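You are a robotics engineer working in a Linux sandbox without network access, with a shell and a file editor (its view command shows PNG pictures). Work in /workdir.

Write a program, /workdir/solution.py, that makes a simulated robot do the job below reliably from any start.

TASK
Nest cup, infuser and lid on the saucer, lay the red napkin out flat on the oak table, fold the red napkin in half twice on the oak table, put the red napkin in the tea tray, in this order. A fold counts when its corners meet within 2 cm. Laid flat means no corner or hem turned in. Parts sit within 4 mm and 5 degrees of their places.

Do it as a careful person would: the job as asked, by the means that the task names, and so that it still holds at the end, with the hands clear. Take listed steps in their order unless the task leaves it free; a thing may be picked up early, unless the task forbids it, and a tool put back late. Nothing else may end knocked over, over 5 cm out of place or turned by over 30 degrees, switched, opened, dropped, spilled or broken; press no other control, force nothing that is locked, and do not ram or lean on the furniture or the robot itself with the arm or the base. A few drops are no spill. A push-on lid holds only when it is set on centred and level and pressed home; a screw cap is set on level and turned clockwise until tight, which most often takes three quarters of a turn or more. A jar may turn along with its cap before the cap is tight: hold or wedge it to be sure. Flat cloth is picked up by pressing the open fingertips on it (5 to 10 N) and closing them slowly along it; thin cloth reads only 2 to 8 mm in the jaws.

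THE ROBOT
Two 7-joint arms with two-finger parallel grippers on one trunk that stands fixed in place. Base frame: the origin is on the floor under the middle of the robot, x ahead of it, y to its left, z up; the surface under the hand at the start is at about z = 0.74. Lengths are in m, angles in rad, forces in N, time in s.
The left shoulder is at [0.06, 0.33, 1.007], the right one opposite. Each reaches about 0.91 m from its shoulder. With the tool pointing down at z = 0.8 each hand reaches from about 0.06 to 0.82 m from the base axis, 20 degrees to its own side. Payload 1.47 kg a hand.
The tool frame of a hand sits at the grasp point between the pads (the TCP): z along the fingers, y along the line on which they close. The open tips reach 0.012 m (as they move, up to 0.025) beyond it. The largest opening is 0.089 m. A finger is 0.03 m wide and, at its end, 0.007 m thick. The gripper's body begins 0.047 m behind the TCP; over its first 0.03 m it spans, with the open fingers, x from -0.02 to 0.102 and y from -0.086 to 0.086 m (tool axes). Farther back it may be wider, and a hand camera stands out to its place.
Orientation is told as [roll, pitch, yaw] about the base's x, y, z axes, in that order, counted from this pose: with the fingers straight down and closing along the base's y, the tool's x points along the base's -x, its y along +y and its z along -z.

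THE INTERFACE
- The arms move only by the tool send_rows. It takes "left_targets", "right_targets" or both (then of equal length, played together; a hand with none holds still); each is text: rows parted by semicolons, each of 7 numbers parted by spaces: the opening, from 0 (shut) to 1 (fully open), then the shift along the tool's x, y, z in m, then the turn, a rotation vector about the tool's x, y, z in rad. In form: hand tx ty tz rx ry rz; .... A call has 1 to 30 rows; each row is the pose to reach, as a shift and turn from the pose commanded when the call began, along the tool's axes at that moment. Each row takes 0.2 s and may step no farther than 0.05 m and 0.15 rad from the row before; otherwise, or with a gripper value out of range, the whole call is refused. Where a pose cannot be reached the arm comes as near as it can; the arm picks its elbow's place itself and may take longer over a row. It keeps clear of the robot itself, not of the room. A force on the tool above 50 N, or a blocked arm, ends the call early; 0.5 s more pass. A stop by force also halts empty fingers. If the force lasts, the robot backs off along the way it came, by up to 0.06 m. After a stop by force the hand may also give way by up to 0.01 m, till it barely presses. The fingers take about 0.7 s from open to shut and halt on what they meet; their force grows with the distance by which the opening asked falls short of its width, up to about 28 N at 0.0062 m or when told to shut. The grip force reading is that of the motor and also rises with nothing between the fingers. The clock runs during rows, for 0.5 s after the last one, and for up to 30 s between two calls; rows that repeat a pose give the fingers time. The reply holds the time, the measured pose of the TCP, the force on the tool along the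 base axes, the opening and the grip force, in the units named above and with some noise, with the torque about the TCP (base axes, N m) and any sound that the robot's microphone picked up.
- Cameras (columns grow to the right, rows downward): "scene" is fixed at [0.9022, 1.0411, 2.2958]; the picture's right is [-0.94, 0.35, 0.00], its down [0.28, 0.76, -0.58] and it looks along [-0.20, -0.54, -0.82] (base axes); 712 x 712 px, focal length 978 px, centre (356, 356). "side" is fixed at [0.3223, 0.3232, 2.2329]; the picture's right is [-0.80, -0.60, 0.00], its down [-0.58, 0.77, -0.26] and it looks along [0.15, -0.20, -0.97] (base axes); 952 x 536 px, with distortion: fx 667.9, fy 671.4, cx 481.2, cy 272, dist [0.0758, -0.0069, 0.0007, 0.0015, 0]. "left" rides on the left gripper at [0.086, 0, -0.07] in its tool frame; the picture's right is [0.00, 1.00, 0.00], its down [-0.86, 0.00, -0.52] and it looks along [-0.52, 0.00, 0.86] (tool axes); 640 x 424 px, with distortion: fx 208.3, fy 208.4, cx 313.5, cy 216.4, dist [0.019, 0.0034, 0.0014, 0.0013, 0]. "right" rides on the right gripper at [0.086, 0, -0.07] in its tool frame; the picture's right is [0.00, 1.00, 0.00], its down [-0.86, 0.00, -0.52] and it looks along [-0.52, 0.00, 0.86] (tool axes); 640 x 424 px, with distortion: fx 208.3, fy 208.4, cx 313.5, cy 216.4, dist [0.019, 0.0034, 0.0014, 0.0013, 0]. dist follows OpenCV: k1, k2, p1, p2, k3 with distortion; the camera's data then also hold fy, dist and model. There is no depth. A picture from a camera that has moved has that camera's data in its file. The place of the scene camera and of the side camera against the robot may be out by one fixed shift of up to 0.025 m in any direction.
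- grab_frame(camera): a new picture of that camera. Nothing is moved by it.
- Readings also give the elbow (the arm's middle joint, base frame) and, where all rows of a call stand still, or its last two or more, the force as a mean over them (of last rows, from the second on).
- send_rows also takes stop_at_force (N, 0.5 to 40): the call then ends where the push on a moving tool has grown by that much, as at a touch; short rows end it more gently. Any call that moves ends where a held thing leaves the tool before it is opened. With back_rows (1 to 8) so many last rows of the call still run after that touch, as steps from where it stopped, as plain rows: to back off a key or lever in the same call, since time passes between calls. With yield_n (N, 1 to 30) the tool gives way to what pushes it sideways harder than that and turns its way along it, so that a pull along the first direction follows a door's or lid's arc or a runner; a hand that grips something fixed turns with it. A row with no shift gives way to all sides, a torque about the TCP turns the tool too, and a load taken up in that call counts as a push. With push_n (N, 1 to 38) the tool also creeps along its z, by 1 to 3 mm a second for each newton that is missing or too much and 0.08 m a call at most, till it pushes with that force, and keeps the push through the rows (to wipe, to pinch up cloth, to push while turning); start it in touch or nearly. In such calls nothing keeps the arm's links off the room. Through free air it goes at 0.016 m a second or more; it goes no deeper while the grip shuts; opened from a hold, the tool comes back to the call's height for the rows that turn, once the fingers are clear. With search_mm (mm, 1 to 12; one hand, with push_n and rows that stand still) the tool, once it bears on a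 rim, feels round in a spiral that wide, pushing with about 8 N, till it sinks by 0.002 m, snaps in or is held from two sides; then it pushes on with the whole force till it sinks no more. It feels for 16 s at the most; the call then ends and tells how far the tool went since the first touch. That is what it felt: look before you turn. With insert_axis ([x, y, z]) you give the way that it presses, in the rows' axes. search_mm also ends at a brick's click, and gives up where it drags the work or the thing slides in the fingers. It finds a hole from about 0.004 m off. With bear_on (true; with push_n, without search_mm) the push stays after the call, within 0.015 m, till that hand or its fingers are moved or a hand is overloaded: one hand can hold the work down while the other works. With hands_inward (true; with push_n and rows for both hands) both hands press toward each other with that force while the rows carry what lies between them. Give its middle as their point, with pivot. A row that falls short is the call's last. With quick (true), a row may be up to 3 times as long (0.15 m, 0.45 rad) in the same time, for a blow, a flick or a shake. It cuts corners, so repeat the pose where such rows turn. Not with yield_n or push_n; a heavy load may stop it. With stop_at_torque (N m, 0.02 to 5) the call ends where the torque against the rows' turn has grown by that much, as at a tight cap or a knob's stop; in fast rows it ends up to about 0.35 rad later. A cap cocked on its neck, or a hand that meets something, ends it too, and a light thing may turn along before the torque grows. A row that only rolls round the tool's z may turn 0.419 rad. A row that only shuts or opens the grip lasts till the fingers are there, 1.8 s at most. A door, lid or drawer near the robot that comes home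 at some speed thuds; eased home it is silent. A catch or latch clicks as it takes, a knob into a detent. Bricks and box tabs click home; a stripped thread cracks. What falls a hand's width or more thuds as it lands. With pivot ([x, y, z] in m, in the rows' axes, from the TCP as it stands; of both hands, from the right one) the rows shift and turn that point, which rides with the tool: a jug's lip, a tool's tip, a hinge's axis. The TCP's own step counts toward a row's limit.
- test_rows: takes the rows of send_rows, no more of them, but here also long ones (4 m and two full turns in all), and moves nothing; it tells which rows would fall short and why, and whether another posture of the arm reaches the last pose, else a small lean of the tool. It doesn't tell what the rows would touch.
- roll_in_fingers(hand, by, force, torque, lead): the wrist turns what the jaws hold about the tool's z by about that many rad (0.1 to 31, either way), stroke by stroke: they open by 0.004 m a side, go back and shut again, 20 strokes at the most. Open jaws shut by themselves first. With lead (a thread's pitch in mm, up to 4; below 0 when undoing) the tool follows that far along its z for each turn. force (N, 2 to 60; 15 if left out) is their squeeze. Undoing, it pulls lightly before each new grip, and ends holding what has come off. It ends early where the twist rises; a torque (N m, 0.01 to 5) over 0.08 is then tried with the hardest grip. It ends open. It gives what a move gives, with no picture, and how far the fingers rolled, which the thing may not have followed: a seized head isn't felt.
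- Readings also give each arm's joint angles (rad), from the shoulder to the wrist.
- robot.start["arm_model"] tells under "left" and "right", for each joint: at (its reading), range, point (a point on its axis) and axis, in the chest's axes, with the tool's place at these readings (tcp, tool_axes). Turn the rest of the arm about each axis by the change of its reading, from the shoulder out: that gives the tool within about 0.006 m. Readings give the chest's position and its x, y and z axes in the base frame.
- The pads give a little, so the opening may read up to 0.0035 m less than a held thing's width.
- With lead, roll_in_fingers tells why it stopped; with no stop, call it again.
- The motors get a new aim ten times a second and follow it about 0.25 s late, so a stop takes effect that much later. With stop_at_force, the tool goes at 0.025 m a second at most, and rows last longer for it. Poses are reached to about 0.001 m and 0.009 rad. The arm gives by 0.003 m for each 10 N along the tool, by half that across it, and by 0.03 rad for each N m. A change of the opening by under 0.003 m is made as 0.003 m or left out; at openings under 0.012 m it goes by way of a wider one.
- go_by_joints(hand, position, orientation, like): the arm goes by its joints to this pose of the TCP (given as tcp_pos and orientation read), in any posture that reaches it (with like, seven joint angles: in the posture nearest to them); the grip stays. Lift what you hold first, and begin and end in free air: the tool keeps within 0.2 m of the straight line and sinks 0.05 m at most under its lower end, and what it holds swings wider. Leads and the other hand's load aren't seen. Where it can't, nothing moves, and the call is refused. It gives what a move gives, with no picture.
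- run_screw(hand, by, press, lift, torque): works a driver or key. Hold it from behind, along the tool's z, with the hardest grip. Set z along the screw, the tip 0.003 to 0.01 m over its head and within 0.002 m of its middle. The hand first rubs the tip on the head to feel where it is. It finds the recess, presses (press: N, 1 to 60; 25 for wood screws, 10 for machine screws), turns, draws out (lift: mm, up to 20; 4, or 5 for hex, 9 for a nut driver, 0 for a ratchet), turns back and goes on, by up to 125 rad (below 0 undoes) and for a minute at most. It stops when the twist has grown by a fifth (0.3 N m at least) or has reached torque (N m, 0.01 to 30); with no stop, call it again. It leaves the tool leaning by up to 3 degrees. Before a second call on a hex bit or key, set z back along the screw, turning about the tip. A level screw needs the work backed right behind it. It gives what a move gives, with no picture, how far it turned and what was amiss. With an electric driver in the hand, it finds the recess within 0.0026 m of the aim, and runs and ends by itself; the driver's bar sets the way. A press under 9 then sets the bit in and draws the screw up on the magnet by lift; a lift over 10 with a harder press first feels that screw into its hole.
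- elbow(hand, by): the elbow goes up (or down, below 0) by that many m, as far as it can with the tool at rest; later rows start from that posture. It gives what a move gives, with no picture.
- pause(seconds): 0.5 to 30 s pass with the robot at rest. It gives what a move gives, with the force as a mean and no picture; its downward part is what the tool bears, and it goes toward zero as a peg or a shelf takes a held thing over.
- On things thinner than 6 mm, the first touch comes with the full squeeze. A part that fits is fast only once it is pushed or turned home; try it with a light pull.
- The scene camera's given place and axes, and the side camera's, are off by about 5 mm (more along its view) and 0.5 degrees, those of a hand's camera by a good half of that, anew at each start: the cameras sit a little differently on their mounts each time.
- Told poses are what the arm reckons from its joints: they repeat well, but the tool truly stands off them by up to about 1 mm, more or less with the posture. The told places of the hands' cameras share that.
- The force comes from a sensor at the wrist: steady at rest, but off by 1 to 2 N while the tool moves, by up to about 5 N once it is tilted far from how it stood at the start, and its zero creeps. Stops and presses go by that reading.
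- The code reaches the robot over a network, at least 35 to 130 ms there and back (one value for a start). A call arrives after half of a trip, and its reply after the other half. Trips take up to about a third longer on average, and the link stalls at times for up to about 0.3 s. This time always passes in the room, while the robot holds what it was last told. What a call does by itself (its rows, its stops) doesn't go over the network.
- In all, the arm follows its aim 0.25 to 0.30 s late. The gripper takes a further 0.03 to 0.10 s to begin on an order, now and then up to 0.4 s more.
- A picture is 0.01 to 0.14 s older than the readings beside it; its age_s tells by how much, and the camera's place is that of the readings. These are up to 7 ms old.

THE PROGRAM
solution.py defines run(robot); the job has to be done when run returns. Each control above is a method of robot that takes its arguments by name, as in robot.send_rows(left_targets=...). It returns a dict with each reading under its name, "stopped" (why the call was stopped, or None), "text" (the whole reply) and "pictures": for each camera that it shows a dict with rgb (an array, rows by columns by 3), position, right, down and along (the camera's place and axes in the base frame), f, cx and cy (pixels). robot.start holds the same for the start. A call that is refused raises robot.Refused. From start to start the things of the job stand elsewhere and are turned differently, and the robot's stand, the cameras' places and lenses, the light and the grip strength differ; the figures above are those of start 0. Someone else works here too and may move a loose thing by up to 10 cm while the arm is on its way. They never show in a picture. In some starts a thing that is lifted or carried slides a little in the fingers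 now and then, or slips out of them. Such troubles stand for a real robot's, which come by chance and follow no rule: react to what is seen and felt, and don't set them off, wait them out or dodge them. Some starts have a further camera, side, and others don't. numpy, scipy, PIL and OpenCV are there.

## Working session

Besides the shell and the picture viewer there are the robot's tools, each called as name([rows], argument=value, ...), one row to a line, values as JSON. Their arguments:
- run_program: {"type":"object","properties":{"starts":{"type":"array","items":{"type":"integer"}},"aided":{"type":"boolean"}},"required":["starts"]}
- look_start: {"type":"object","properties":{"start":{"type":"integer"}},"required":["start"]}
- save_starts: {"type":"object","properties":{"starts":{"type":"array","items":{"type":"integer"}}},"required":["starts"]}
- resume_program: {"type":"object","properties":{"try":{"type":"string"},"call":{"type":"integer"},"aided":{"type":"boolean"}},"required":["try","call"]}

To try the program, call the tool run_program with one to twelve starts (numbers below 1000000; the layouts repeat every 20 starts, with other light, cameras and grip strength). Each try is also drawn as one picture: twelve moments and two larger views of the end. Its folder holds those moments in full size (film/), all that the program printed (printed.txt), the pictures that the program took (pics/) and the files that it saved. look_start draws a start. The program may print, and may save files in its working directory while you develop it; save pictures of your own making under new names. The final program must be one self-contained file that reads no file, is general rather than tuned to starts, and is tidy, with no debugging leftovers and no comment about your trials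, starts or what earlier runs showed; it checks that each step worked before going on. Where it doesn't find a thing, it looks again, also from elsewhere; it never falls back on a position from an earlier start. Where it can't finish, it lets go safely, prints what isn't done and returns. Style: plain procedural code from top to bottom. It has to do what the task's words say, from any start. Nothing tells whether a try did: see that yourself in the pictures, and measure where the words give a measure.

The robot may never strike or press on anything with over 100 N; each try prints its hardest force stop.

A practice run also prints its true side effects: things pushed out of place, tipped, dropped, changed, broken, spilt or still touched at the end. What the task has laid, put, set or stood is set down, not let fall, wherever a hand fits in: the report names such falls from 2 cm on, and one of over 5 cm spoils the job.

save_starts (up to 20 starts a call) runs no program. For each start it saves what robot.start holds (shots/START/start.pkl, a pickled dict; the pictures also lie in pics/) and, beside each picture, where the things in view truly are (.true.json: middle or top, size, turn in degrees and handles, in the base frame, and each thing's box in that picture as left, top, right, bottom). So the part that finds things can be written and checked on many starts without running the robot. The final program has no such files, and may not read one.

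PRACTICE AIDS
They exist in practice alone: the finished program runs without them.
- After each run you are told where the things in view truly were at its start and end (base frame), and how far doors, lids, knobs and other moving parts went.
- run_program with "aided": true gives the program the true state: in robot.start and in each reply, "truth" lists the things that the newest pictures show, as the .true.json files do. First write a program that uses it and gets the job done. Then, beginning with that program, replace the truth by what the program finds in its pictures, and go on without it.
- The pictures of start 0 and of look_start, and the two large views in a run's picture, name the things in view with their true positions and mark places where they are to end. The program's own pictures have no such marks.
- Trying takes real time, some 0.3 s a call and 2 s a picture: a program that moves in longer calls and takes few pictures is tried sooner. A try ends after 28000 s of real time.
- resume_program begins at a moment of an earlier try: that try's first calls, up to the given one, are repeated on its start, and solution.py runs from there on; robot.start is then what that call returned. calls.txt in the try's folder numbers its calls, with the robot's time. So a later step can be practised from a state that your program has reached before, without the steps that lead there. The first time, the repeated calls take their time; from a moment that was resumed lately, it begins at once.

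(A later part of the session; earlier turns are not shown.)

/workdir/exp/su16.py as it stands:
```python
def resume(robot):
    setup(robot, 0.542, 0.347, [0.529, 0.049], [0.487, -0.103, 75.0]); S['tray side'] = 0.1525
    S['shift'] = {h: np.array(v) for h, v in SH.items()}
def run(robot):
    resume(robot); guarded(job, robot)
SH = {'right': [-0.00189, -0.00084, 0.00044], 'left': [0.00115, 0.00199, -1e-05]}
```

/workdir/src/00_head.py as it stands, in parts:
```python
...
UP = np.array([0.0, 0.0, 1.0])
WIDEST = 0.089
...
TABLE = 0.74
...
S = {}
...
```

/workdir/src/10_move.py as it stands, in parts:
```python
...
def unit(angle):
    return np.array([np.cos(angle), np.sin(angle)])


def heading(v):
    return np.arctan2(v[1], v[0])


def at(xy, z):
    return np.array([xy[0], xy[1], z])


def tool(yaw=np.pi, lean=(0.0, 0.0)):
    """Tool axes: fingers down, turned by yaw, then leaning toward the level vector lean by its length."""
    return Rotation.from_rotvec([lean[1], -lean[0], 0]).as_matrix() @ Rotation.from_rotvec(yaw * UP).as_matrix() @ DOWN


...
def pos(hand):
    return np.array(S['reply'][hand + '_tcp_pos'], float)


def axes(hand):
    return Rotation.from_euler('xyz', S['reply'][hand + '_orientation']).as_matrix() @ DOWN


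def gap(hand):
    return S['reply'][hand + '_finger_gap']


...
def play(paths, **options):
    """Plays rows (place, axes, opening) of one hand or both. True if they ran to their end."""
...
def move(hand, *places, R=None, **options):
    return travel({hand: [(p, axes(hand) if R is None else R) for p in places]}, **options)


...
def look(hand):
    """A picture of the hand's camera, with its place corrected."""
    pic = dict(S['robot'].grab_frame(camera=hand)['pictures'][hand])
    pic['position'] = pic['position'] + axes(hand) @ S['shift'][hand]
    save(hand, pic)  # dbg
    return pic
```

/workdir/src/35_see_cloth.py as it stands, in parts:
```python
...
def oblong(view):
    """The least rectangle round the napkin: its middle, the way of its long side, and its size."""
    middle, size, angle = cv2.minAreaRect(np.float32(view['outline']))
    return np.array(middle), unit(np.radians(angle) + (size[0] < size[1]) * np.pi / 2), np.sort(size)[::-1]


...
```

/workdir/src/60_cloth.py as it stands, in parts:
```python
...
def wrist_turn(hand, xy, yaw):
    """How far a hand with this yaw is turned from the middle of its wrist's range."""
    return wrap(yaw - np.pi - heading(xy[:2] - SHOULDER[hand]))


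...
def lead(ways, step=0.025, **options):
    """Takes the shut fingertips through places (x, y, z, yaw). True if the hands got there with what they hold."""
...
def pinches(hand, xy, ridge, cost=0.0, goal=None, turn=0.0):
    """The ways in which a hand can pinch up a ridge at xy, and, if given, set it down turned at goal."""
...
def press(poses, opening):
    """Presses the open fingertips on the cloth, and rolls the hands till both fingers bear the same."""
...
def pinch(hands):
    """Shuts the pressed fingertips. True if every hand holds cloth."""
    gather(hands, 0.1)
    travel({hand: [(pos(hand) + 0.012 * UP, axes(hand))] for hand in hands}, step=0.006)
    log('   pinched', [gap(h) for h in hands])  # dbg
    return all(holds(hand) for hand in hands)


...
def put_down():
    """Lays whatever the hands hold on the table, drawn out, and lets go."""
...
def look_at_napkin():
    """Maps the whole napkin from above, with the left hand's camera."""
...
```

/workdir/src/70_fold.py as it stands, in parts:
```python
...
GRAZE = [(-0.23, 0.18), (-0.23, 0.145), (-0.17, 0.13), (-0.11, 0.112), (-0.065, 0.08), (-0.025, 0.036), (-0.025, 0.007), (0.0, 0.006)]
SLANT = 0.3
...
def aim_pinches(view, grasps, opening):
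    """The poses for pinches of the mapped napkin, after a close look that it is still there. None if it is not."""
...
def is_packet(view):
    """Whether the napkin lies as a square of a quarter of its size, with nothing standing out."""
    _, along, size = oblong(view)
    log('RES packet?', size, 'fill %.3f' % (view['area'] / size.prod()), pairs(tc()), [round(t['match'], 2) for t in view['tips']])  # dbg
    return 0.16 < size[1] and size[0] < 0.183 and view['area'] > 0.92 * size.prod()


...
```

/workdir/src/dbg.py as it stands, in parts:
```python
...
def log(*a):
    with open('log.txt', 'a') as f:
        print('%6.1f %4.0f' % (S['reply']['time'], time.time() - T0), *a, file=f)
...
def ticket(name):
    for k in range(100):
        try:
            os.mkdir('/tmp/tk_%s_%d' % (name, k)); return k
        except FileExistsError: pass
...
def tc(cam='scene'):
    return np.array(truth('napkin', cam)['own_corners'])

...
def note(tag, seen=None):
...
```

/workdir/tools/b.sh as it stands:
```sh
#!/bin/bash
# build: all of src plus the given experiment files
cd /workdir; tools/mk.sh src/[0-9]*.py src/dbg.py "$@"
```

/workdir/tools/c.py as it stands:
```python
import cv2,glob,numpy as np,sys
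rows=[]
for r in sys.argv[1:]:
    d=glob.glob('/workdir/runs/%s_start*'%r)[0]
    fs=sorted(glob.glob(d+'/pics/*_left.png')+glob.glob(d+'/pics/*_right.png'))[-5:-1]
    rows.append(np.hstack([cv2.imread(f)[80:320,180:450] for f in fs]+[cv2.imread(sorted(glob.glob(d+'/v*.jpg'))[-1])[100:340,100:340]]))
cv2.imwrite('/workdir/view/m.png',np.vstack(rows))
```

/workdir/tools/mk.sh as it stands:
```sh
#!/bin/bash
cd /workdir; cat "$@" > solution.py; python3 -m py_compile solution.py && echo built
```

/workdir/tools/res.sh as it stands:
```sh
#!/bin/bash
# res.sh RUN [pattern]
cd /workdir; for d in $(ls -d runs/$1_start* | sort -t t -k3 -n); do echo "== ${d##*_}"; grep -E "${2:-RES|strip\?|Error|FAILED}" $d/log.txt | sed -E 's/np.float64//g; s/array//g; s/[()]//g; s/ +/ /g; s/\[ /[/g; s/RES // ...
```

```bash
cd /workdir && for r in 170 171; do tools/res.sh $r "RES|stop|Error" 130 | sed '3,5d'; done; python tools/c.py 170 171
```

```text
== start16
case 2 1.0 0.55
carry a [86 75 77 90] s [78 79 85 78] z [1 1 4 1] max 15 tip [-39 10] 0.0224 0.0224
grasp 1.747505037960167 0
pinch a [101 91 86 105] s [76 78 81 76] z [1 1 4 1] max 20 tip [-44 0] 0.0031 0.0224
hang a [195 176 232 223] s [123 116 123 112] z [1 1 17 1] max 59 tip [216 53] 0.0029 0.0224
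down a [176 168 165 186] s [138 142 125 115] z [4 1 4 1] max 33 tip [31 53] 0.0031 0.0224
end a [177 169 167 186] s [137 142 125 115] z [4 1 5 1] max 32 tip [4 53] 0.0559 0.0224
packet? [0.1928 0.1728] fill 0.872 [10. 16. 17. 22. 24. 32.] [0.83, 0.49, 0.67, 0.65, 0.74]
== start16
case 2 0.5 0.8
carry a [86 75 76 90] s [78 79 85 78] z [1 1 4 1] max 16 tip [-39 9] 0.0224 0.0224
grasp 1.7359452044192716 0
pinch a [63 57 47 64] s [78 77 76 77] z [2 1 5 2] max 17 tip [-57 0] 0.0039 0.0224
hang a [235 220 246 238] s [121 123 120 123] z [22 25 42 23] max 31 tip [216 50] 0.0039 0.0224
down a [121 112 110 127] s [129 128 134 132] z [2 1 4 2] max 17 tip [31 53] 0.0039 0.0224
end a [118 108 111 125] s [131 128 138 136] z [2 1 5 3] max 19 tip [-7 53] 0.0785 0.0224
packet? [0.1744 0.1466] fill 0.934 [9. 10. 11. 11. 14. 19.] [0.79, 0.49, 0.84, 0.95]
```

View /workdir/view/m.png

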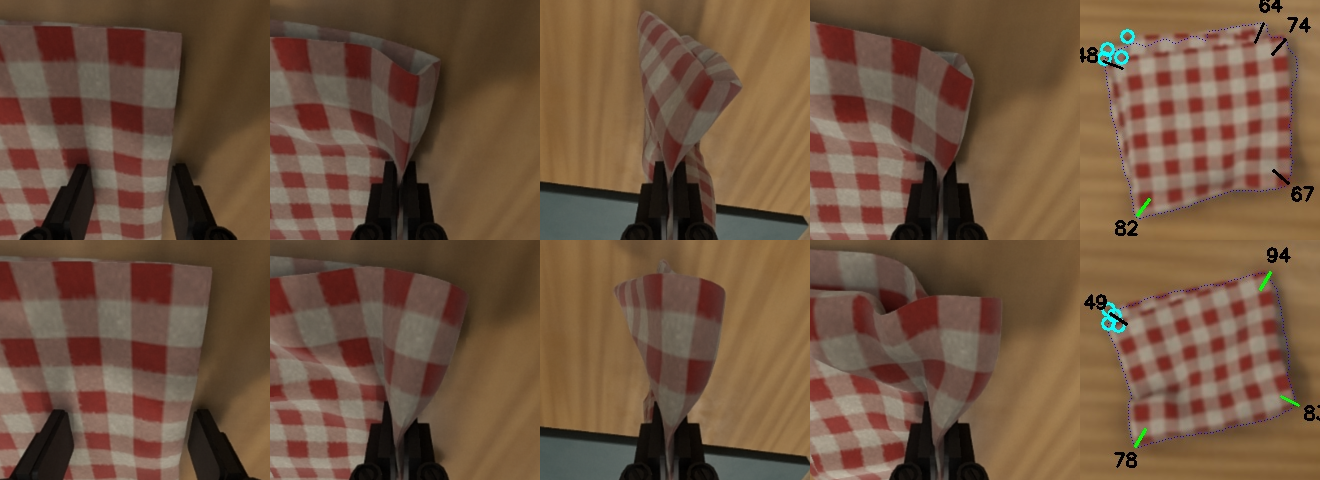

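```bash
cd /workdir && grep -h TRUE runs/171_start16/log.txt | sed -E 's/.own_corners.*lies/lies/' ; ls runs/171_start16/film | tail -4; python - <<'E'
import cv2,glob,numpy as np
d='runs/171_start16/'
f=sorted(glob.glob(d+'pics/*_scene.png'))[-1]; a=cv2.imread(f)
g=sorted(glob.glob(d+'pics/*_left.png'))[-1]; b=cv2.imread(g)
m=(a[...,2].astype(int)-a[...,1]>60)&(a[...,1].astype(int)-a[...,0]<15); y,x=np.median(np.argwhere(m),0).astype(int)
m=(b[...,2].astype(int)-b[...,1]>50)&(b[...,1].astype(int)-b[...,0]<12); v,u=np.median(np.argwhere(m),0).astype(int)
cv2.imwrite('view/m.png',np.hstack([cv2.resize(a[y-70:y+70,x-70:x+70],(420,420),interpolation=cv2.INTER_CUBIC),cv2.resize(b[v-70:v+70,u-70:u+70],(420,420),interpolation=cv2.INTER_CUBIC)]))
E
grep -n "" runs/170_start16/calls.txt | sed -n '155,175p' | cut -d: -f2 | tr '\n' ';'; grep "RES carry" runs/170_start16/log.txt | cut -c1-20
```

```text
 280.1   91    TRUE  napkin {'centre': [0.491, 0.276, 0.742], 'top_z': 0.758, lies_open': 0.27}
 322.1  228    TRUE  napkin {'centre': [0.533, 0.335, 0.748], 'top_z': 0.771, lies_open': 0.22}
08_310s.png
09_318s.png
10_323s.png
11_323s.png
155 265.6 s send_rows;156 269.5 s send_rows;157 269.6 s grab_frame;158 271.9 s send_rows;159 272.9 s send_rows;160 273.9 s send_rows;161 277.5 s go_by_joints;162 279.8 s go_by_joints;163 279.9 s grab_frame;164 280.2 s grab_frame;165 280.3 s grab_frame;166 280.5 s grab_frame;167 282.8 s go_by_joints;168 284.1 s send_rows;169 284.2 s grab_frame;170 285.9 s send_rows;171 287.5 s send_rows;172 288.8 s send_rows;173 288.9 s grab_frame;174 291.7 s send_rows;175 293.0 s send_rows; 279.8   88 RES carr
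```

View /workdir/view/m.png

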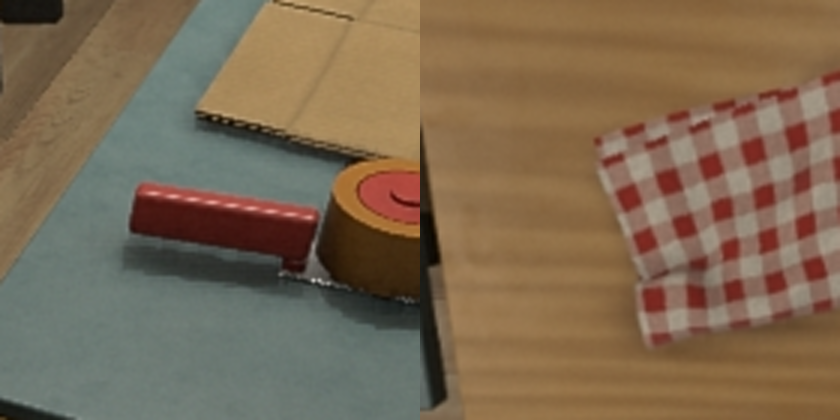

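```bash
cd /workdir && cat > exp/m14.py <<'E'
# outer finger inside the fold edge, opening, push, flap, lift
CASES = [(0.022, 0.97, 13, 1), (-0.005, 0.8, 7, -1), (0.004, 0.97, 9, 0)]
def job(robot):
    inside, op, push, flap = CASES[ticket('m14a')]; log('RES case', inside, op, push, flap)
    S['order'] = [1, 2, 3, 0]; S['napkin'] = np.array([0.49, 0.28])
    view = look_at_napkin()
    middle, along, size = oblong(view)
    hems = max((unit(heading(along) + k * np.pi / 2) for k in range(4)), key=lambda way: way @ unit(SLANT))
    outward = -hems; left = outward[::-1] * [-1, 1]
    a, s = np.array([outward, left]) @ (view['outline'] - middle).T
    spot = middle + (a[abs(s) < 0.02].max() - inside - op * WIDEST / 2) * outward
    S['frame'] = middle, hems, hems[::-1] * [-1, 1]; note('carry')
    hand = 'left'
    grasp = min(pinches(hand, spot, left), key=lambda way: way['cost']); yaw = grasp['yaw']
    grasp['flap'] = flap * np.sign(outward @ grasp['pose'][1][:2, 1])
    aims = aim_pinches(view, {hand: grasp}, min(op + 0.1, 0.92))
    press(aims, op); look(hand)
    p, R = pos(hand), axes(hand)
    gs = [op, op, *np.linspace(op, 0.1, round((op - 0.1) / 0.06) + 1), 0, 0]
    play({hand: [(p, R, g) for g in gs]}, push_n=push)
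    move(hand, pos(hand) + 0.012 * UP, step=0.006)
    note('pinch'); look(hand)
    end = np.array([0.56, 0.34]) + 0.05 * outward
    places = lambda steps: {hand: [(*(end + 0.8 * ahead * outward), TABLE + z, yaw) for ahead, z in steps]}
    lead({hand: [(*spot, TABLE + 0.2, yaw)]}); lead(places(GRAZE[:2]), hold=2); note('hang'); look(hand)
    if tc()[:, 2].min() < TABLE + 0.003 and gap(hand) < 0.0032: return
    lead(places(GRAZE[2:-2]), step=0.02); lead(places(GRAZE[-2:]), step=0.008); note('down'); look(hand)
    put_down(); note('end')
    S['napkin'] = end - 0.04 * outward; is_packet(look_at_napkin())
E
tools/b.sh exp/m14.py exp/su16.py
```

```text
built
```

resume_program(try="170_start16", call=162, aided=true)

```text
start 16: the program ran to its end; ended at 322 s after 35 calls; force stops 0; side effects: none; picture: runs/172_start16/film.png
truly, at the start (base frame, m): green cup middle [0.439, -0.069, 0.783], turned 75.0 degrees; steel infuser middle [0.545, -0.098, 0.777], turned 75.0 degrees; green lid middle [0.466, -0.18, 0.761], turned 75.0 degrees; red napkin middle [0.625, 0.385, 0.756], its own corners [[0.659, 0.438, 0.74], [0.722, 0.393, 0.747], [0.698, 0.253, 0.741], [0.494, 0.433, 0.741]], 34% lying open; oak table top [0.624, -0.085, 0.74], turned 90.0 degrees; tea tray top [0.487, -0.103, 0.746], turned -105.0 degrees; tea tray middle [0.487, -0.103, 0.751], turned -105.0 degrees; saucer middle [0.529, 0.049, 0.752], turned 75.0 degrees
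truly, at the end (base frame, m): green cup middle [0.439, -0.069, 0.783], turned 75.0 degrees; steel infuser middle [0.545, -0.098, 0.777], turned 75.0 degrees; green lid middle [0.466, -0.18, 0.761], turned 75.0 degrees; red napkin middle [0.533, 0.333, 0.75], its own corners [[0.574, 0.426, 0.742], [0.567, 0.423, 0.741], [0.664, 0.37, 0.741], [0.563, 0.425, 0.745]], 24% lying open; oak table top [0.624, -0.085, 0.74], turned 90.0 degrees; tea tray top [0.487, -0.103, 0.746], turned -105.0 degrees; tea tray middle [0.487, -0.103, 0.751], turned -105.0 degrees; saucer middle [0.529, 0.049, 0.752], turned 75.0 degrees
```

resume_program(try="170_start16", call=162, aided=true)

```text
start 16: the program ran to its end; ended at 324 s after 35 calls; force stops 0; side effects: none; picture: runs/173_start16/film.png
truly, at the start (base frame, m): green cup middle [0.439, -0.069, 0.783], turned 75.0 degrees; steel infuser middle [0.545, -0.098, 0.777], turned 75.0 degrees; green lid middle [0.466, -0.18, 0.761], turned 75.0 degrees; red napkin middle [0.625, 0.385, 0.756], its own corners [[0.659, 0.438, 0.74], [0.722, 0.393, 0.747], [0.698, 0.253, 0.741], [0.494, 0.433, 0.741]], 34% lying open; oak table top [0.624, -0.085, 0.74], turned 90.0 degrees; tea tray top [0.487, -0.103, 0.746], turned -105.0 degrees; tea tray middle [0.487, -0.103, 0.751], turned -105.0 degrees; saucer middle [0.529, 0.049, 0.752], turned 75.0 degrees
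truly, at the end (base frame, m): green cup middle [0.439, -0.069, 0.783], turned 75.0 degrees; steel infuser middle [0.545, -0.098, 0.777], turned 75.0 degrees; green lid middle [0.466, -0.18, 0.761], turned 75.0 degrees; red napkin middle [0.581, 0.344, 0.747], its own corners [[0.642, 0.439, 0.741], [0.631, 0.43, 0.741], [0.62, 0.426, 0.741], [0.646, 0.436, 0.742]], 23% lying open; oak table top [0.624, -0.085, 0.74], turned 90.0 degrees; tea tray top [0.487, -0.103, 0.746], turned -105.0 degrees; tea tray middle [0.487, -0.103, 0.751], turned -105.0 degrees; saucer middle [0.529, 0.049, 0.752], turned 75.0 degrees
```

resume_program(try="170_start16", call=162, aided=true)

```text
start 16: the program ran to its end; ended at 330 s after 37 calls; force stops 0; side effects: none; picture: runs/174_start16/film.png
truly, at the start (base frame, m): green cup middle [0.439, -0.069, 0.783], turned 75.0 degrees; steel infuser middle [0.545, -0.098, 0.777], turned 75.0 degrees; green lid middle [0.466, -0.18, 0.761], turned 75.0 degrees; red napkin middle [0.625, 0.385, 0.756], its own corners [[0.659, 0.438, 0.74], [0.722, 0.393, 0.747], [0.698, 0.253, 0.741], [0.494, 0.433, 0.741]], 34% lying open; oak table top [0.624, -0.085, 0.74], turned 90.0 degrees; tea tray top [0.487, -0.103, 0.746], turned -105.0 degrees; tea tray middle [0.487, -0.103, 0.751], turned -105.0 degrees; saucer middle [0.529, 0.049, 0.752], turned 75.0 degrees
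truly, at the end (base frame, m): green cup middle [0.439, -0.069, 0.783], turned 75.0 degrees; steel infuser middle [0.545, -0.098, 0.777], turned 75.0 degrees; green lid middle [0.466, -0.18, 0.761], turned 75.0 degrees; red napkin middle [0.535, 0.341, 0.75], its own corners [[0.576, 0.429, 0.742], [0.574, 0.429, 0.741], [0.563, 0.426, 0.741], [0.579, 0.428, 0.744]], 19% lying open; oak table top [0.624, -0.085, 0.74], turned 90.0 degrees; tea tray top [0.487, -0.103, 0.746], turned -105.0 degrees; tea tray middle [0.487, -0.103, 0.751], turned -105.0 degrees; saucer middle [0.529, 0.049, 0.752], turned 75.0 degrees
```

```bash
cd /workdir && for r in 172 173 174; do tools/res.sh $r "RES|stop|Error" 130 | sed '3d'; grep TRUE runs/${r}_start16/log.txt | tail -1 | grep -o "top_z': [0-9.]*"; done; python tools/c.py 172 173 174
```

```text
== start16
case 0.022 0.97 13 1
pinch a [70 62 55 69] s [77 77 76 77] z [2 1 5 3] max 15 tip [-24 -2] 0.0143 0.0224
hang a [220 183 238 228] s [132 36 134 132] z [55 9 75 58] max 130 tip [216 54] 0.014 0.0224
down a [111 199 108 117] s [136 66 134 136] z [1 1 7 2] max 113 tip [31 53] 0.014 0.0224
end a [102 188 99 110] s [134 65 137 136] z [1 1 5 2] max 115 tip [-13 53] 0.0884 0.0224
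packet? [0.2087 0.1815] fill 0.716 [6. 8. 11. 106. 111. 115.] [0.95, 0.91, 0.49, 0.39, 0.63]
top_z': 0.782
== start16
case -0.005 0.8 7 -1
pinch a [62 55 45 63] s [78 77 81 78] z [2 1 5 3] max 18 tip [-58 -1] 0.0039 0.0224
hang a [219 204 230 220] s [130 126 128 132] z [22 23 41 27] max 32 tip [215 53] 0.0039 0.0224
down a [130 118 123 134] s [129 126 136 134] z [2 1 4 2] max 18 tip [31 53] 0.0039 0.0224
end a [166 155 182 179] s [130 128 133 137] z [1 1 2 1] max 28 tip [73 53] 0.0868 0.0224
packet? [0.1743 0.1531] fill 0.931 [5. 12. 14. 16. 26. 28.] [0.95, 0.92, 0.79, 0.82]
top_z': 0.767
== start16
case 0.004 0.97 9 0
pinch a [64 54 48 64] s [76 78 78 76] z [1 1 5 2] max 17 tip [-42 -1] 0.0044 0.0224
hang a [226 213 234 228] s [136 136 135 135] z [42 46 61 44] max 26 tip [215 53] 0.0044 0.0224
down a [104 92 99 105] s [136 135 135 134] z [2 1 3 2] max 13 tip [30 54] 0.0044 0.0224
end a [110 99 115 112] s [139 138 137 138] z [1 1 4 2] max 16 tip [32 54] 0.0889 0.0224
packet? [0.1747 0.1353] fill 0.880 [2. 4. 6. 11. 13. 16.] [0.83, 0.85, 0.76, 0.61]
top_z': 0.777
```

View /workdir/view/m.png

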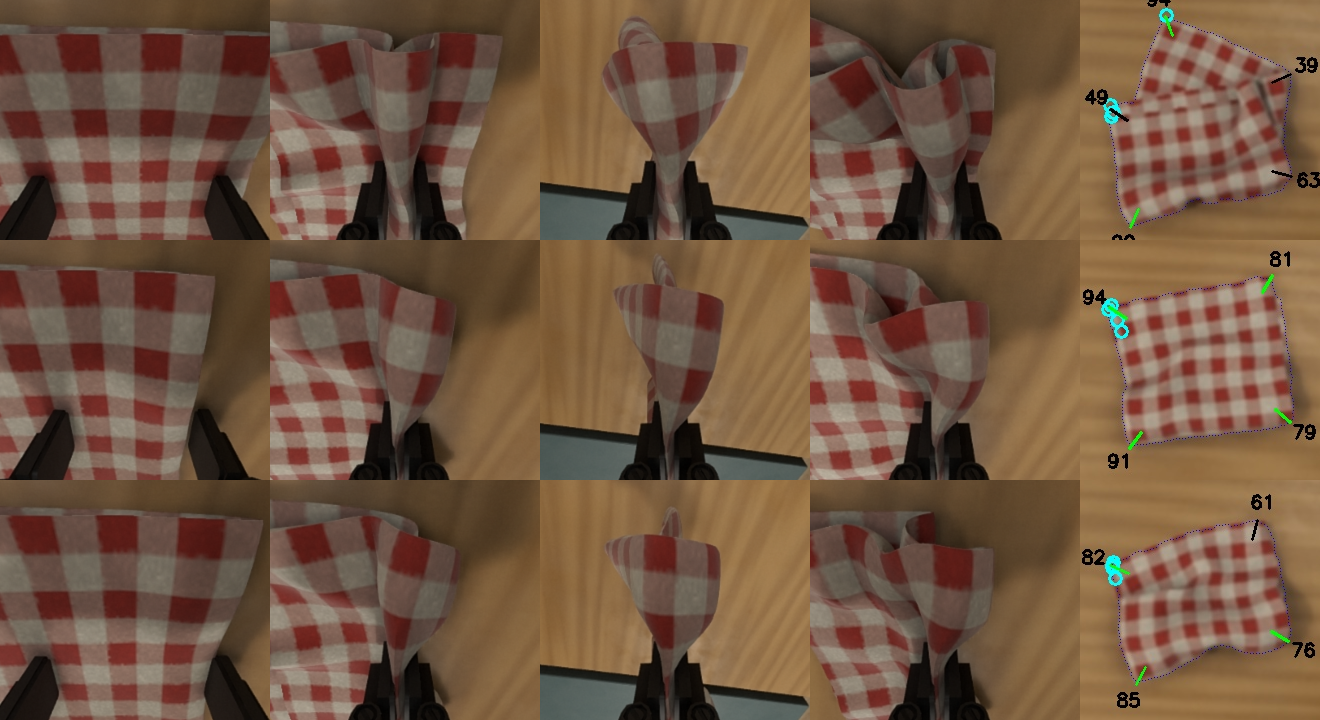

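```bash
cd /workdir && cat > exp/m14.py <<'E'
# outer finger inside the fold edge, opening, share of the outer finger
CASES = [(-0.004, 0.55, 1.0), (-0.004, 0.55, 0.5), (-0.004, 0.45, 0.5), (-0.004, 0.65, 0.5)]
def job(robot):
    inside, op, share = CASES[ticket('m14b')]; log('RES case', inside, op, share)
    S['order'] = [1, 2, 3, 0]; S['napkin'] = np.array([0.49, 0.28])
    view = look_at_napkin()
    middle, along, size = oblong(view)
    hems = max((unit(heading(along) + k * np.pi / 2) for k in range(4)), key=lambda way: way @ unit(SLANT))
    outward = -hems; left = outward[::-1] * [-1, 1]
    a, s = np.array([outward, left]) @ (view['outline'] - middle).T
    spot = middle + (a[abs(s) < 0.02].max() - inside - op * WIDEST / 2) * outward
    S['frame'] = middle, hems, hems[::-1] * [-1, 1]; note('carry')
    hand = 'left'
    grasp = min(pinches(hand, spot, left), key=lambda way: way['cost']); yaw = grasp['yaw']
    grasp['flap'] = np.sign(outward @ grasp['pose'][1][:2, 1])
    aims = aim_pinches(view, {hand: grasp}, op)
    press(aims, op); look(hand)
    p, R = pos(hand), axes(hand)
    gs = [*np.linspace(op, 0.1, round((op - 0.1) / 0.06) + 1), 0, 0]
    play({hand: [(p - at(outward, 0) * (2 * share - 1) * (op - g) * WIDEST / 2, R, g) for g in gs]}, push_n=7)
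    move(hand, pos(hand) + 0.012 * UP, step=0.006)
    note('pinch'); look(hand)
    end = np.array([0.56, 0.34]) + 0.06 * outward
    places = lambda steps: {hand: [(*(end + ahead * outward), TABLE + z, yaw) for ahead, z in steps]}
    lead({hand: [(*(spot + 0.03 * hems), TABLE + 0.1, yaw), (*(spot + 0.08 * hems), TABLE + 0.2, yaw)]}); lead(places([(-0.2, 0.2), (-0.2, 0.165)]), hold=2); note('hang'); look(hand)
    lead(places([(-0.15, 0.145), (-0.1, 0.12), (-0.06, 0.085), (-0.025, 0.036)]), step=0.02); lead(places([(-0.02, 0.008), (0, 0.006)]), step=0.008); note('down'); look(hand)
    put_down(); note('end')
    S['napkin'] = end - 0.04 * outward; is_packet(look_at_napkin())
E
tools/b.sh exp/m14.py exp/su16.py
```

```text
built
```

resume_program(try="170_start16", call=162, aided=true)

```text
start 16: the program ran to its end; ended at 319 s after 34 calls; force stops 0; side effects: none; picture: runs/175_start16/film.png
truly, at the start (base frame, m): green cup middle [0.439, -0.069, 0.783], turned 75.0 degrees; steel infuser middle [0.545, -0.098, 0.777], turned 75.0 degrees; green lid middle [0.466, -0.18, 0.761], turned 75.0 degrees; red napkin middle [0.625, 0.385, 0.756], its own corners [[0.659, 0.438, 0.74], [0.722, 0.393, 0.747], [0.698, 0.253, 0.741], [0.494, 0.433, 0.741]], 34% lying open; oak table top [0.624, -0.085, 0.74], turned 90.0 degrees; tea tray top [0.487, -0.103, 0.746], turned -105.0 degrees; tea tray middle [0.487, -0.103, 0.751], turned -105.0 degrees; saucer middle [0.529, 0.049, 0.752], turned 75.0 degrees
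truly, at the end (base frame, m): green cup middle [0.439, -0.069, 0.783], turned 75.0 degrees; steel infuser middle [0.545, -0.098, 0.777], turned 75.0 degrees; green lid middle [0.466, -0.18, 0.761], turned 75.0 degrees; red napkin middle [0.562, 0.342, 0.745], its own corners [[0.645, 0.418, 0.741], [0.627, 0.44, 0.741], [0.61, 0.445, 0.741], [0.634, 0.408, 0.745]], 26% lying open; oak table top [0.624, -0.085, 0.74], turned 90.0 degrees; tea tray top [0.487, -0.103, 0.746], turned -105.0 degrees; tea tray middle [0.487, -0.103, 0.751], turned -105.0 degrees; saucer middle [0.529, 0.049, 0.752], turned 75.0 degrees
```

resume_program(try="170_start16", call=162, aided=true)

```text
start 16: the program ran to its end; ended at 319 s after 34 calls; force stops 0; side effects: none; picture: runs/176_start16/film.png
truly, at the start (base frame, m): green cup middle [0.439, -0.069, 0.783], turned 75.0 degrees; steel infuser middle [0.545, -0.098, 0.777], turned 75.0 degrees; green lid middle [0.466, -0.18, 0.761], turned 75.0 degrees; red napkin middle [0.625, 0.385, 0.756], its own corners [[0.659, 0.438, 0.74], [0.722, 0.393, 0.747], [0.698, 0.253, 0.741], [0.494, 0.433, 0.741]], 34% lying open; oak table top [0.624, -0.085, 0.74], turned 90.0 degrees; tea tray top [0.487, -0.103, 0.746], turned -105.0 degrees; tea tray middle [0.487, -0.103, 0.751], turned -105.0 degrees; saucer middle [0.529, 0.049, 0.752], turned 75.0 degrees
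truly, at the end (base frame, m): green cup middle [0.439, -0.069, 0.783], turned 75.0 degrees; steel infuser middle [0.545, -0.098, 0.777], turned 75.0 degrees; green lid middle [0.466, -0.18, 0.761], turned 75.0 degrees; red napkin middle [0.565, 0.34, 0.743], its own corners [[0.646, 0.421, 0.741], [0.64, 0.431, 0.741], [0.628, 0.432, 0.741], [0.63, 0.414, 0.746]], 26% lying open; oak table top [0.624, -0.085, 0.74], turned 90.0 degrees; tea tray top [0.487, -0.103, 0.746], turned -105.0 degrees; tea tray middle [0.487, -0.103, 0.751], turned -105.0 degrees; saucer middle [0.529, 0.049, 0.752], turned 75.0 degrees
```

```bash
cd /workdir && for r in 175 176; do tools/res.sh $r "RES|stop|Error" 130 | sed '3d'; grep TRUE runs/${r}_start16/log.txt | tail -1 | grep -o "top_z': [0-9.]*"; done; python tools/c.py 175 176
```

```text
== start16
case -0.004 0.55 1.0
pinch a [100 89 88 104] s [77 78 81 77] z [1 1 4 1] max 17 tip [-43 0] 0.0029 0.0224
hang a [199 183 236 229] s [121 111 95 109] z [14 19 26 8] max 56 tip [221 53] 0.0029 0.0224
down a [162 147 165 177] s [141 147 106 116] z [1 1 5 1] max 45 tip [21 53] 0.0029 0.0224
end a [164 148 165 178] s [140 148 107 115] z [1 1 5 1] max 44 tip [-7 54] 0.0564 0.0224
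packet? [0.1987 0.1775] fill 0.832 [15. 18. 28. 33. 44. 44.] [0.82, 0.69, 0.33, 0.28]
top_z': 0.77
== start16
case -0.004 0.55 0.5
pinch a [83 73 63 86] s [69 71 72 66] z [1 1 5 1] max 24 tip [-68 0] 0.0029 0.0224
hang a [202 193 232 222] s [121 115 115 118] z [10 11 28 8] max 42 tip [221 53] 0.0029 0.0224
down a [173 163 161 178] s [129 131 114 119] z [1 1 6 1] max 20 tip [22 53] 0.0029 0.0224
end a [175 164 163 180] s [129 132 114 118] z [1 1 6 1] max 21 tip [-6 53] 0.0564 0.0224
packet? [0.1855 0.1737] fill 0.869 [12. 12. 18. 19. 20. 21.] [0.85, 0.71, 0.54, 0.27, 0.49]
top_z': 0.769
```

View /workdir/view/m.png

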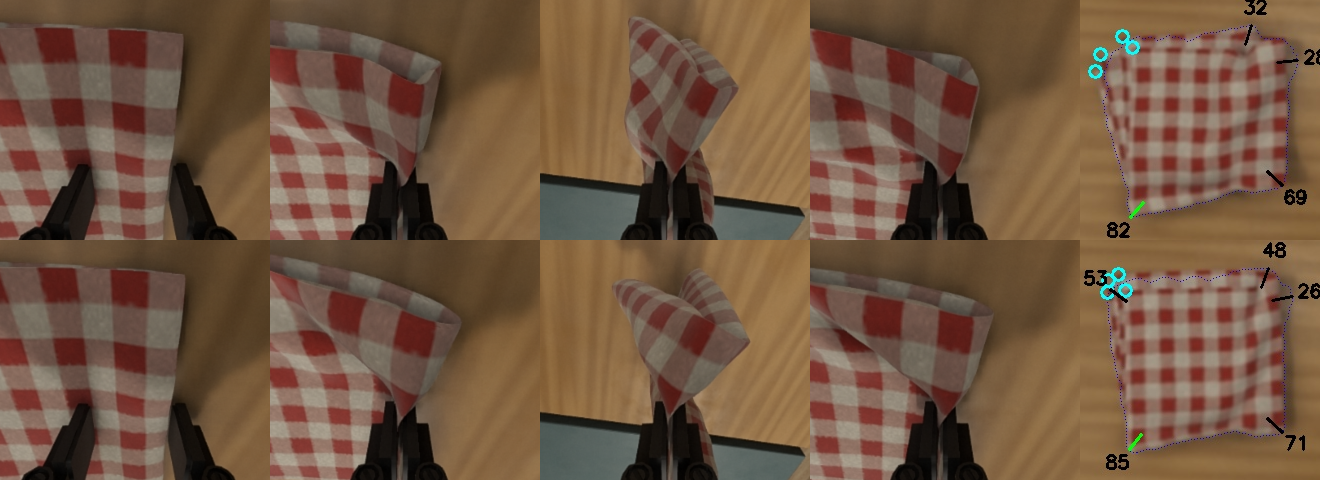

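```bash
cd /workdir && cat > exp/m14.py <<'E'
CASES = [(0.0, 0.85, 'back'), (0.0, 0.85, 'iron'), (0.0, 0.85, 'pat')]
def job(robot):
    inside, op, how = CASES[ticket('m14c')]; log('RES case', inside, op, how)
    S['order'] = [1, 2, 3, 0]; S['napkin'] = np.array([0.49, 0.28])
    view = look_at_napkin()
    middle, along, size = oblong(view)
    hems = max((unit(heading(along) + k * np.pi / 2) for k in range(4)), key=lambda way: way @ unit(SLANT))
    outward = -hems; left = outward[::-1] * [-1, 1]
    a, s = np.array([outward, left]) @ (view['outline'] - middle).T
    spot = middle + (a[abs(s) < 0.02].max() - inside - op * WIDEST / 2) * outward
    S['frame'] = middle, hems, hems[::-1] * [-1, 1]; note('carry')
    hand = 'left'
    grasp = min(pinches(hand, spot, left), key=lambda way: way['cost']); yaw = grasp['yaw']
    aims = aim_pinches(view, {hand: grasp}, op)
    press(aims, op); pinch([hand])
    note('pinch')
    end = np.array([0.56, 0.34]) + 0.06 * outward
    places = lambda steps: {hand: [(*(end + ahead * outward), TABLE + z, yaw) for ahead, z in steps]}
    lead({hand: [(*(spot + 0.03 * hems), TABLE + 0.1, yaw)]}); lead(places([(-0.17, 0.17), (-0.17, 0.135)]), hold=1); note('hang')
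    lead(places([(-0.125, 0.118), (-0.085, 0.095), (-0.05, 0.065), (-0.025, 0.033)]), step=0.02); lead(places([(-0.02, 0.008), (0, 0.005)]), step=0.008); note('down')
    p, R = pos(hand), axes(hand); o = at(outward, 0)
    row = lambda ahead, z, g, R=R: (p + ahead * o + z * UP, R, g)
    def spread(a0, g0, g1, push=5):
        play({hand: [row(a0, 0, g0)] * 4 + [row(a0 + (g - g0) * WIDEST / 2, 0, g) for g in np.linspace(g0, g1, round((g1 - g0) / 0.08))]}, push_n=push)
    if how == 'back':
        play({hand: [row(0, 0, 0.3), row(0, 0.008, 0.3), row(0, 0.016, 0.3)]}); look(hand)
        play({hand: [row(-0.01, 0.016, 0.3), row(-0.02, 0.016, 0.3), row(-0.028, 0.014, 0.3)]}); look(hand)
        play({hand: [row(-0.028, 0.006, 0.3), row(-0.028, 0, 0.3)]}); look(hand)
        spread(-0.028, 0.3, 0.95)
    else:
        play({hand: [row(0.005, 0, 0.3), row(0.015, 0, 0.6), row(0.015, 0.02, 0.7), row(0.015, 0.045, 0.7)]}); look(hand)
        if how == 'iron':
            play({hand: [row(-0.008, 0.045, 0.1), row(-0.008, 0.03, 0.1), row(-0.008, 0.015, 0.1)]}); look(hand)
            play({hand: [row(-0.008, 0.005, 0.1), row(-0.008, 0, 0.1)]}); look(hand)
            spread(-0.008, 0.1, 0.8)
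        else:
            R2 = tool(yaw + np.pi / 2 * np.sign(-wrist_turn(hand, end, yaw)))
            move(hand, p + 0.045 * UP, R=R2, opening=0.9); look(hand)
            move(hand, p - 0.008 * UP, step=0.01); look(hand)
            play({hand: [(pos(hand), R2, 0.9)] * 10}, push_n=8); look(hand)
    move(hand, pos(hand) + 0.04 * UP, step=0.02); look(hand)
    S['held'] = {}; note('end')
    S['napkin'] = end - 0.04 * outward; is_packet(look_at_napkin())
E
tools/b.sh exp/m14.py exp/su16.py
```

```text
built
```

resume_program(try="170_start16", call=162, aided=true)

```text
start 16: the program ran to its end; ended at 324 s after 37 calls; force stops 0; side effects: none; picture: runs/177_start16/film.png
truly, at the start (base frame, m): green cup middle [0.439, -0.069, 0.783], turned 75.0 degrees; steel infuser middle [0.545, -0.098, 0.777], turned 75.0 degrees; green lid middle [0.466, -0.18, 0.761], turned 75.0 degrees; red napkin middle [0.625, 0.385, 0.756], its own corners [[0.659, 0.438, 0.74], [0.722, 0.393, 0.747], [0.698, 0.253, 0.741], [0.494, 0.433, 0.741]], 34% lying open; oak table top [0.624, -0.085, 0.74], turned 90.0 degrees; tea tray top [0.487, -0.103, 0.746], turned -105.0 degrees; tea tray middle [0.487, -0.103, 0.751], turned -105.0 degrees; saucer middle [0.529, 0.049, 0.752], turned 75.0 degrees
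truly, at the end (base frame, m): green cup middle [0.439, -0.069, 0.783], turned 75.0 degrees; steel infuser middle [0.545, -0.098, 0.777], turned 75.0 degrees; green lid middle [0.466, -0.18, 0.761], turned 75.0 degrees; red napkin middle [0.536, 0.343, 0.746], its own corners [[0.605, 0.434, 0.741], [0.606, 0.433, 0.741], [0.586, 0.439, 0.741], [0.589, 0.433, 0.745]], 25% lying open; oak table top [0.624, -0.085, 0.74], turned 90.0 degrees; tea tray top [0.487, -0.103, 0.746], turned -105.0 degrees; tea tray middle [0.487, -0.103, 0.751], turned -105.0 degrees; saucer middle [0.529, 0.049, 0.752], turned 75.0 degrees
```

resume_program(try="170_start16", call=162, aided=true)

```text
start 16: the program ran to its end; ended at 322 s after 37 calls; force stops 0; side effects: none; picture: runs/178_start16/film.png
truly, at the start (base frame, m): green cup middle [0.439, -0.069, 0.783], turned 75.0 degrees; steel infuser middle [0.545, -0.098, 0.777], turned 75.0 degrees; green lid middle [0.466, -0.18, 0.761], turned 75.0 degrees; red napkin middle [0.625, 0.385, 0.756], its own corners [[0.659, 0.438, 0.74], [0.722, 0.393, 0.747], [0.698, 0.253, 0.741], [0.494, 0.433, 0.741]], 34% lying open; oak table top [0.624, -0.085, 0.74], turned 90.0 degrees; tea tray top [0.487, -0.103, 0.746], turned -105.0 degrees; tea tray middle [0.487, -0.103, 0.751], turned -105.0 degrees; saucer middle [0.529, 0.049, 0.752], turned 75.0 degrees
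truly, at the end (base frame, m): green cup middle [0.439, -0.069, 0.783], turned 75.0 degrees; steel infuser middle [0.545, -0.098, 0.777], turned 75.0 degrees; green lid middle [0.466, -0.18, 0.761], turned 75.0 degrees; red napkin middle [0.508, 0.334, 0.743], its own corners [[0.59, 0.417, 0.743], [0.59, 0.418, 0.742], [0.58, 0.416, 0.741], [0.565, 0.418, 0.744]], 26% lying open; oak table top [0.624, -0.085, 0.74], turned 90.0 degrees; tea tray top [0.487, -0.103, 0.746], turned -105.0 degrees; tea tray middle [0.487, -0.103, 0.751], turned -105.0 degrees; saucer middle [0.529, 0.049, 0.752], turned 75.0 degrees
```

resume_program(try="170_start16", call=162, aided=true)

```text
start 16: the program ran to its end; ended at 329 s after 37 calls; force stops 0; side effects: none; picture: runs/179_start16/film.png
truly, at the start (base frame, m): green cup middle [0.439, -0.069, 0.783], turned 75.0 degrees; steel infuser middle [0.545, -0.098, 0.777], turned 75.0 degrees; green lid middle [0.466, -0.18, 0.761], turned 75.0 degrees; red napkin middle [0.625, 0.385, 0.756], its own corners [[0.659, 0.438, 0.74], [0.722, 0.393, 0.747], [0.698, 0.253, 0.741], [0.494, 0.433, 0.741]], 34% lying open; oak table top [0.624, -0.085, 0.74], turned 90.0 degrees; tea tray top [0.487, -0.103, 0.746], turned -105.0 degrees; tea tray middle [0.487, -0.103, 0.751], turned -105.0 degrees; saucer middle [0.529, 0.049, 0.752], turned 75.0 degrees
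truly, at the end (base frame, m): green cup middle [0.439, -0.069, 0.783], turned 75.0 degrees; steel infuser middle [0.545, -0.098, 0.777], turned 75.0 degrees; green lid middle [0.466, -0.18, 0.761], turned 75.0 degrees; red napkin middle [0.535, 0.341, 0.743], its own corners [[0.611, 0.43, 0.741], [0.601, 0.432, 0.741], [0.59, 0.433, 0.741], [0.593, 0.431, 0.744]], 26% lying open; oak table top [0.624, -0.085, 0.74], turned 90.0 degrees; tea tray top [0.487, -0.103, 0.746], turned -105.0 degrees; tea tray middle [0.487, -0.103, 0.751], turned -105.0 degrees; saucer middle [0.529, 0.049, 0.752], turned 75.0 degrees
```

```bash
cd /workdir && for r in 177 178 179; do tools/res.sh $r "RES|stop|Error" 130 | sed '3d'; grep TRUE runs/${r}_start16/log.txt | tail -1 | grep -o "top_z': [0-9.]*"; done; python tools/c.py 177 178 179
```

```text
== start16
case 0.0 0.85 back
pinch a [68 58 54 72] s [75 77 77 74] z [1 1 5 1] max 18 tip [-51 -1] 0.0052 0.0224
hang a [187 182 207 197] s [139 142 132 137] z [13 23 33 15] max 29 tip [191 54] 0.0052 0.0224
down a [141 123 124 140] s [137 145 138 137] z [1 1 6 2] max 20 tip [21 54] 0.0052 0.0224
end a [142 124 126 141] s [137 146 140 138] z [1 1 5 1] max 21 tip [20 53] 0.084 0.0224
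packet? [0.1792 0.1681] fill 0.907 [1. 8. 17. 17. 20. 21.] [0.94, 0.47, 0.62, 0.41, 0.42]
top_z': 0.77
== start16
case 0.0 0.85 iron
pinch a [71 61 57 74] s [74 75 72 73] z [1 1 5 1] max 17 tip [-50 0] 0.0039 0.0224
hang a [196 185 205 196] s [129 127 125 126] z [12 15 31 12] max 26 tip [191 52] 0.0039 0.0224
down a [144 134 128 145] s [129 129 129 128] z [2 1 5 3] max 17 tip [21 53] 0.0039 0.0224
end a [124 114 99 124] s [125 125 129 124] z [2 1 4 3] max 25 tip [-2 53] 0.0707 0.0224
packet? [0.1745 0.1707] fill 0.925 [1. 10. 10. 15. 25. 25.] [0.95, 0.5, 0.61, 0.72]
top_z': 0.769
== start16
case 0.0 0.85 pat
pinch a [71 61 57 75] s [73 74 76 72] z [1 1 4 1] max 18 tip [-50 0] 0.0068 0.0224
hang a [197 190 209 198] s [136 140 133 135] z [15 20 35 15] max 24 tip [191 54] 0.0068 0.0224
down a [135 125 127 145] s [136 138 135 131] z [1 1 4 1] max 21 tip [21 54] 0.0073 0.0224
stop: stopped in row 3 left hand: the held thing left the tool; the commanded pose is now the measured one {'left': [0.4999, 0.328
end a [137 126 129 147] s [137 140 137 133] z [1 1 4 1] max 21 tip [20 53] 0.0796 0.0224
packet? [0.1777 0.1762] fill 0.891 [5. 9. 10. 11. 18. 21.] [0.68, 0.59, 0.89, 0.54]
top_z': 0.761
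```

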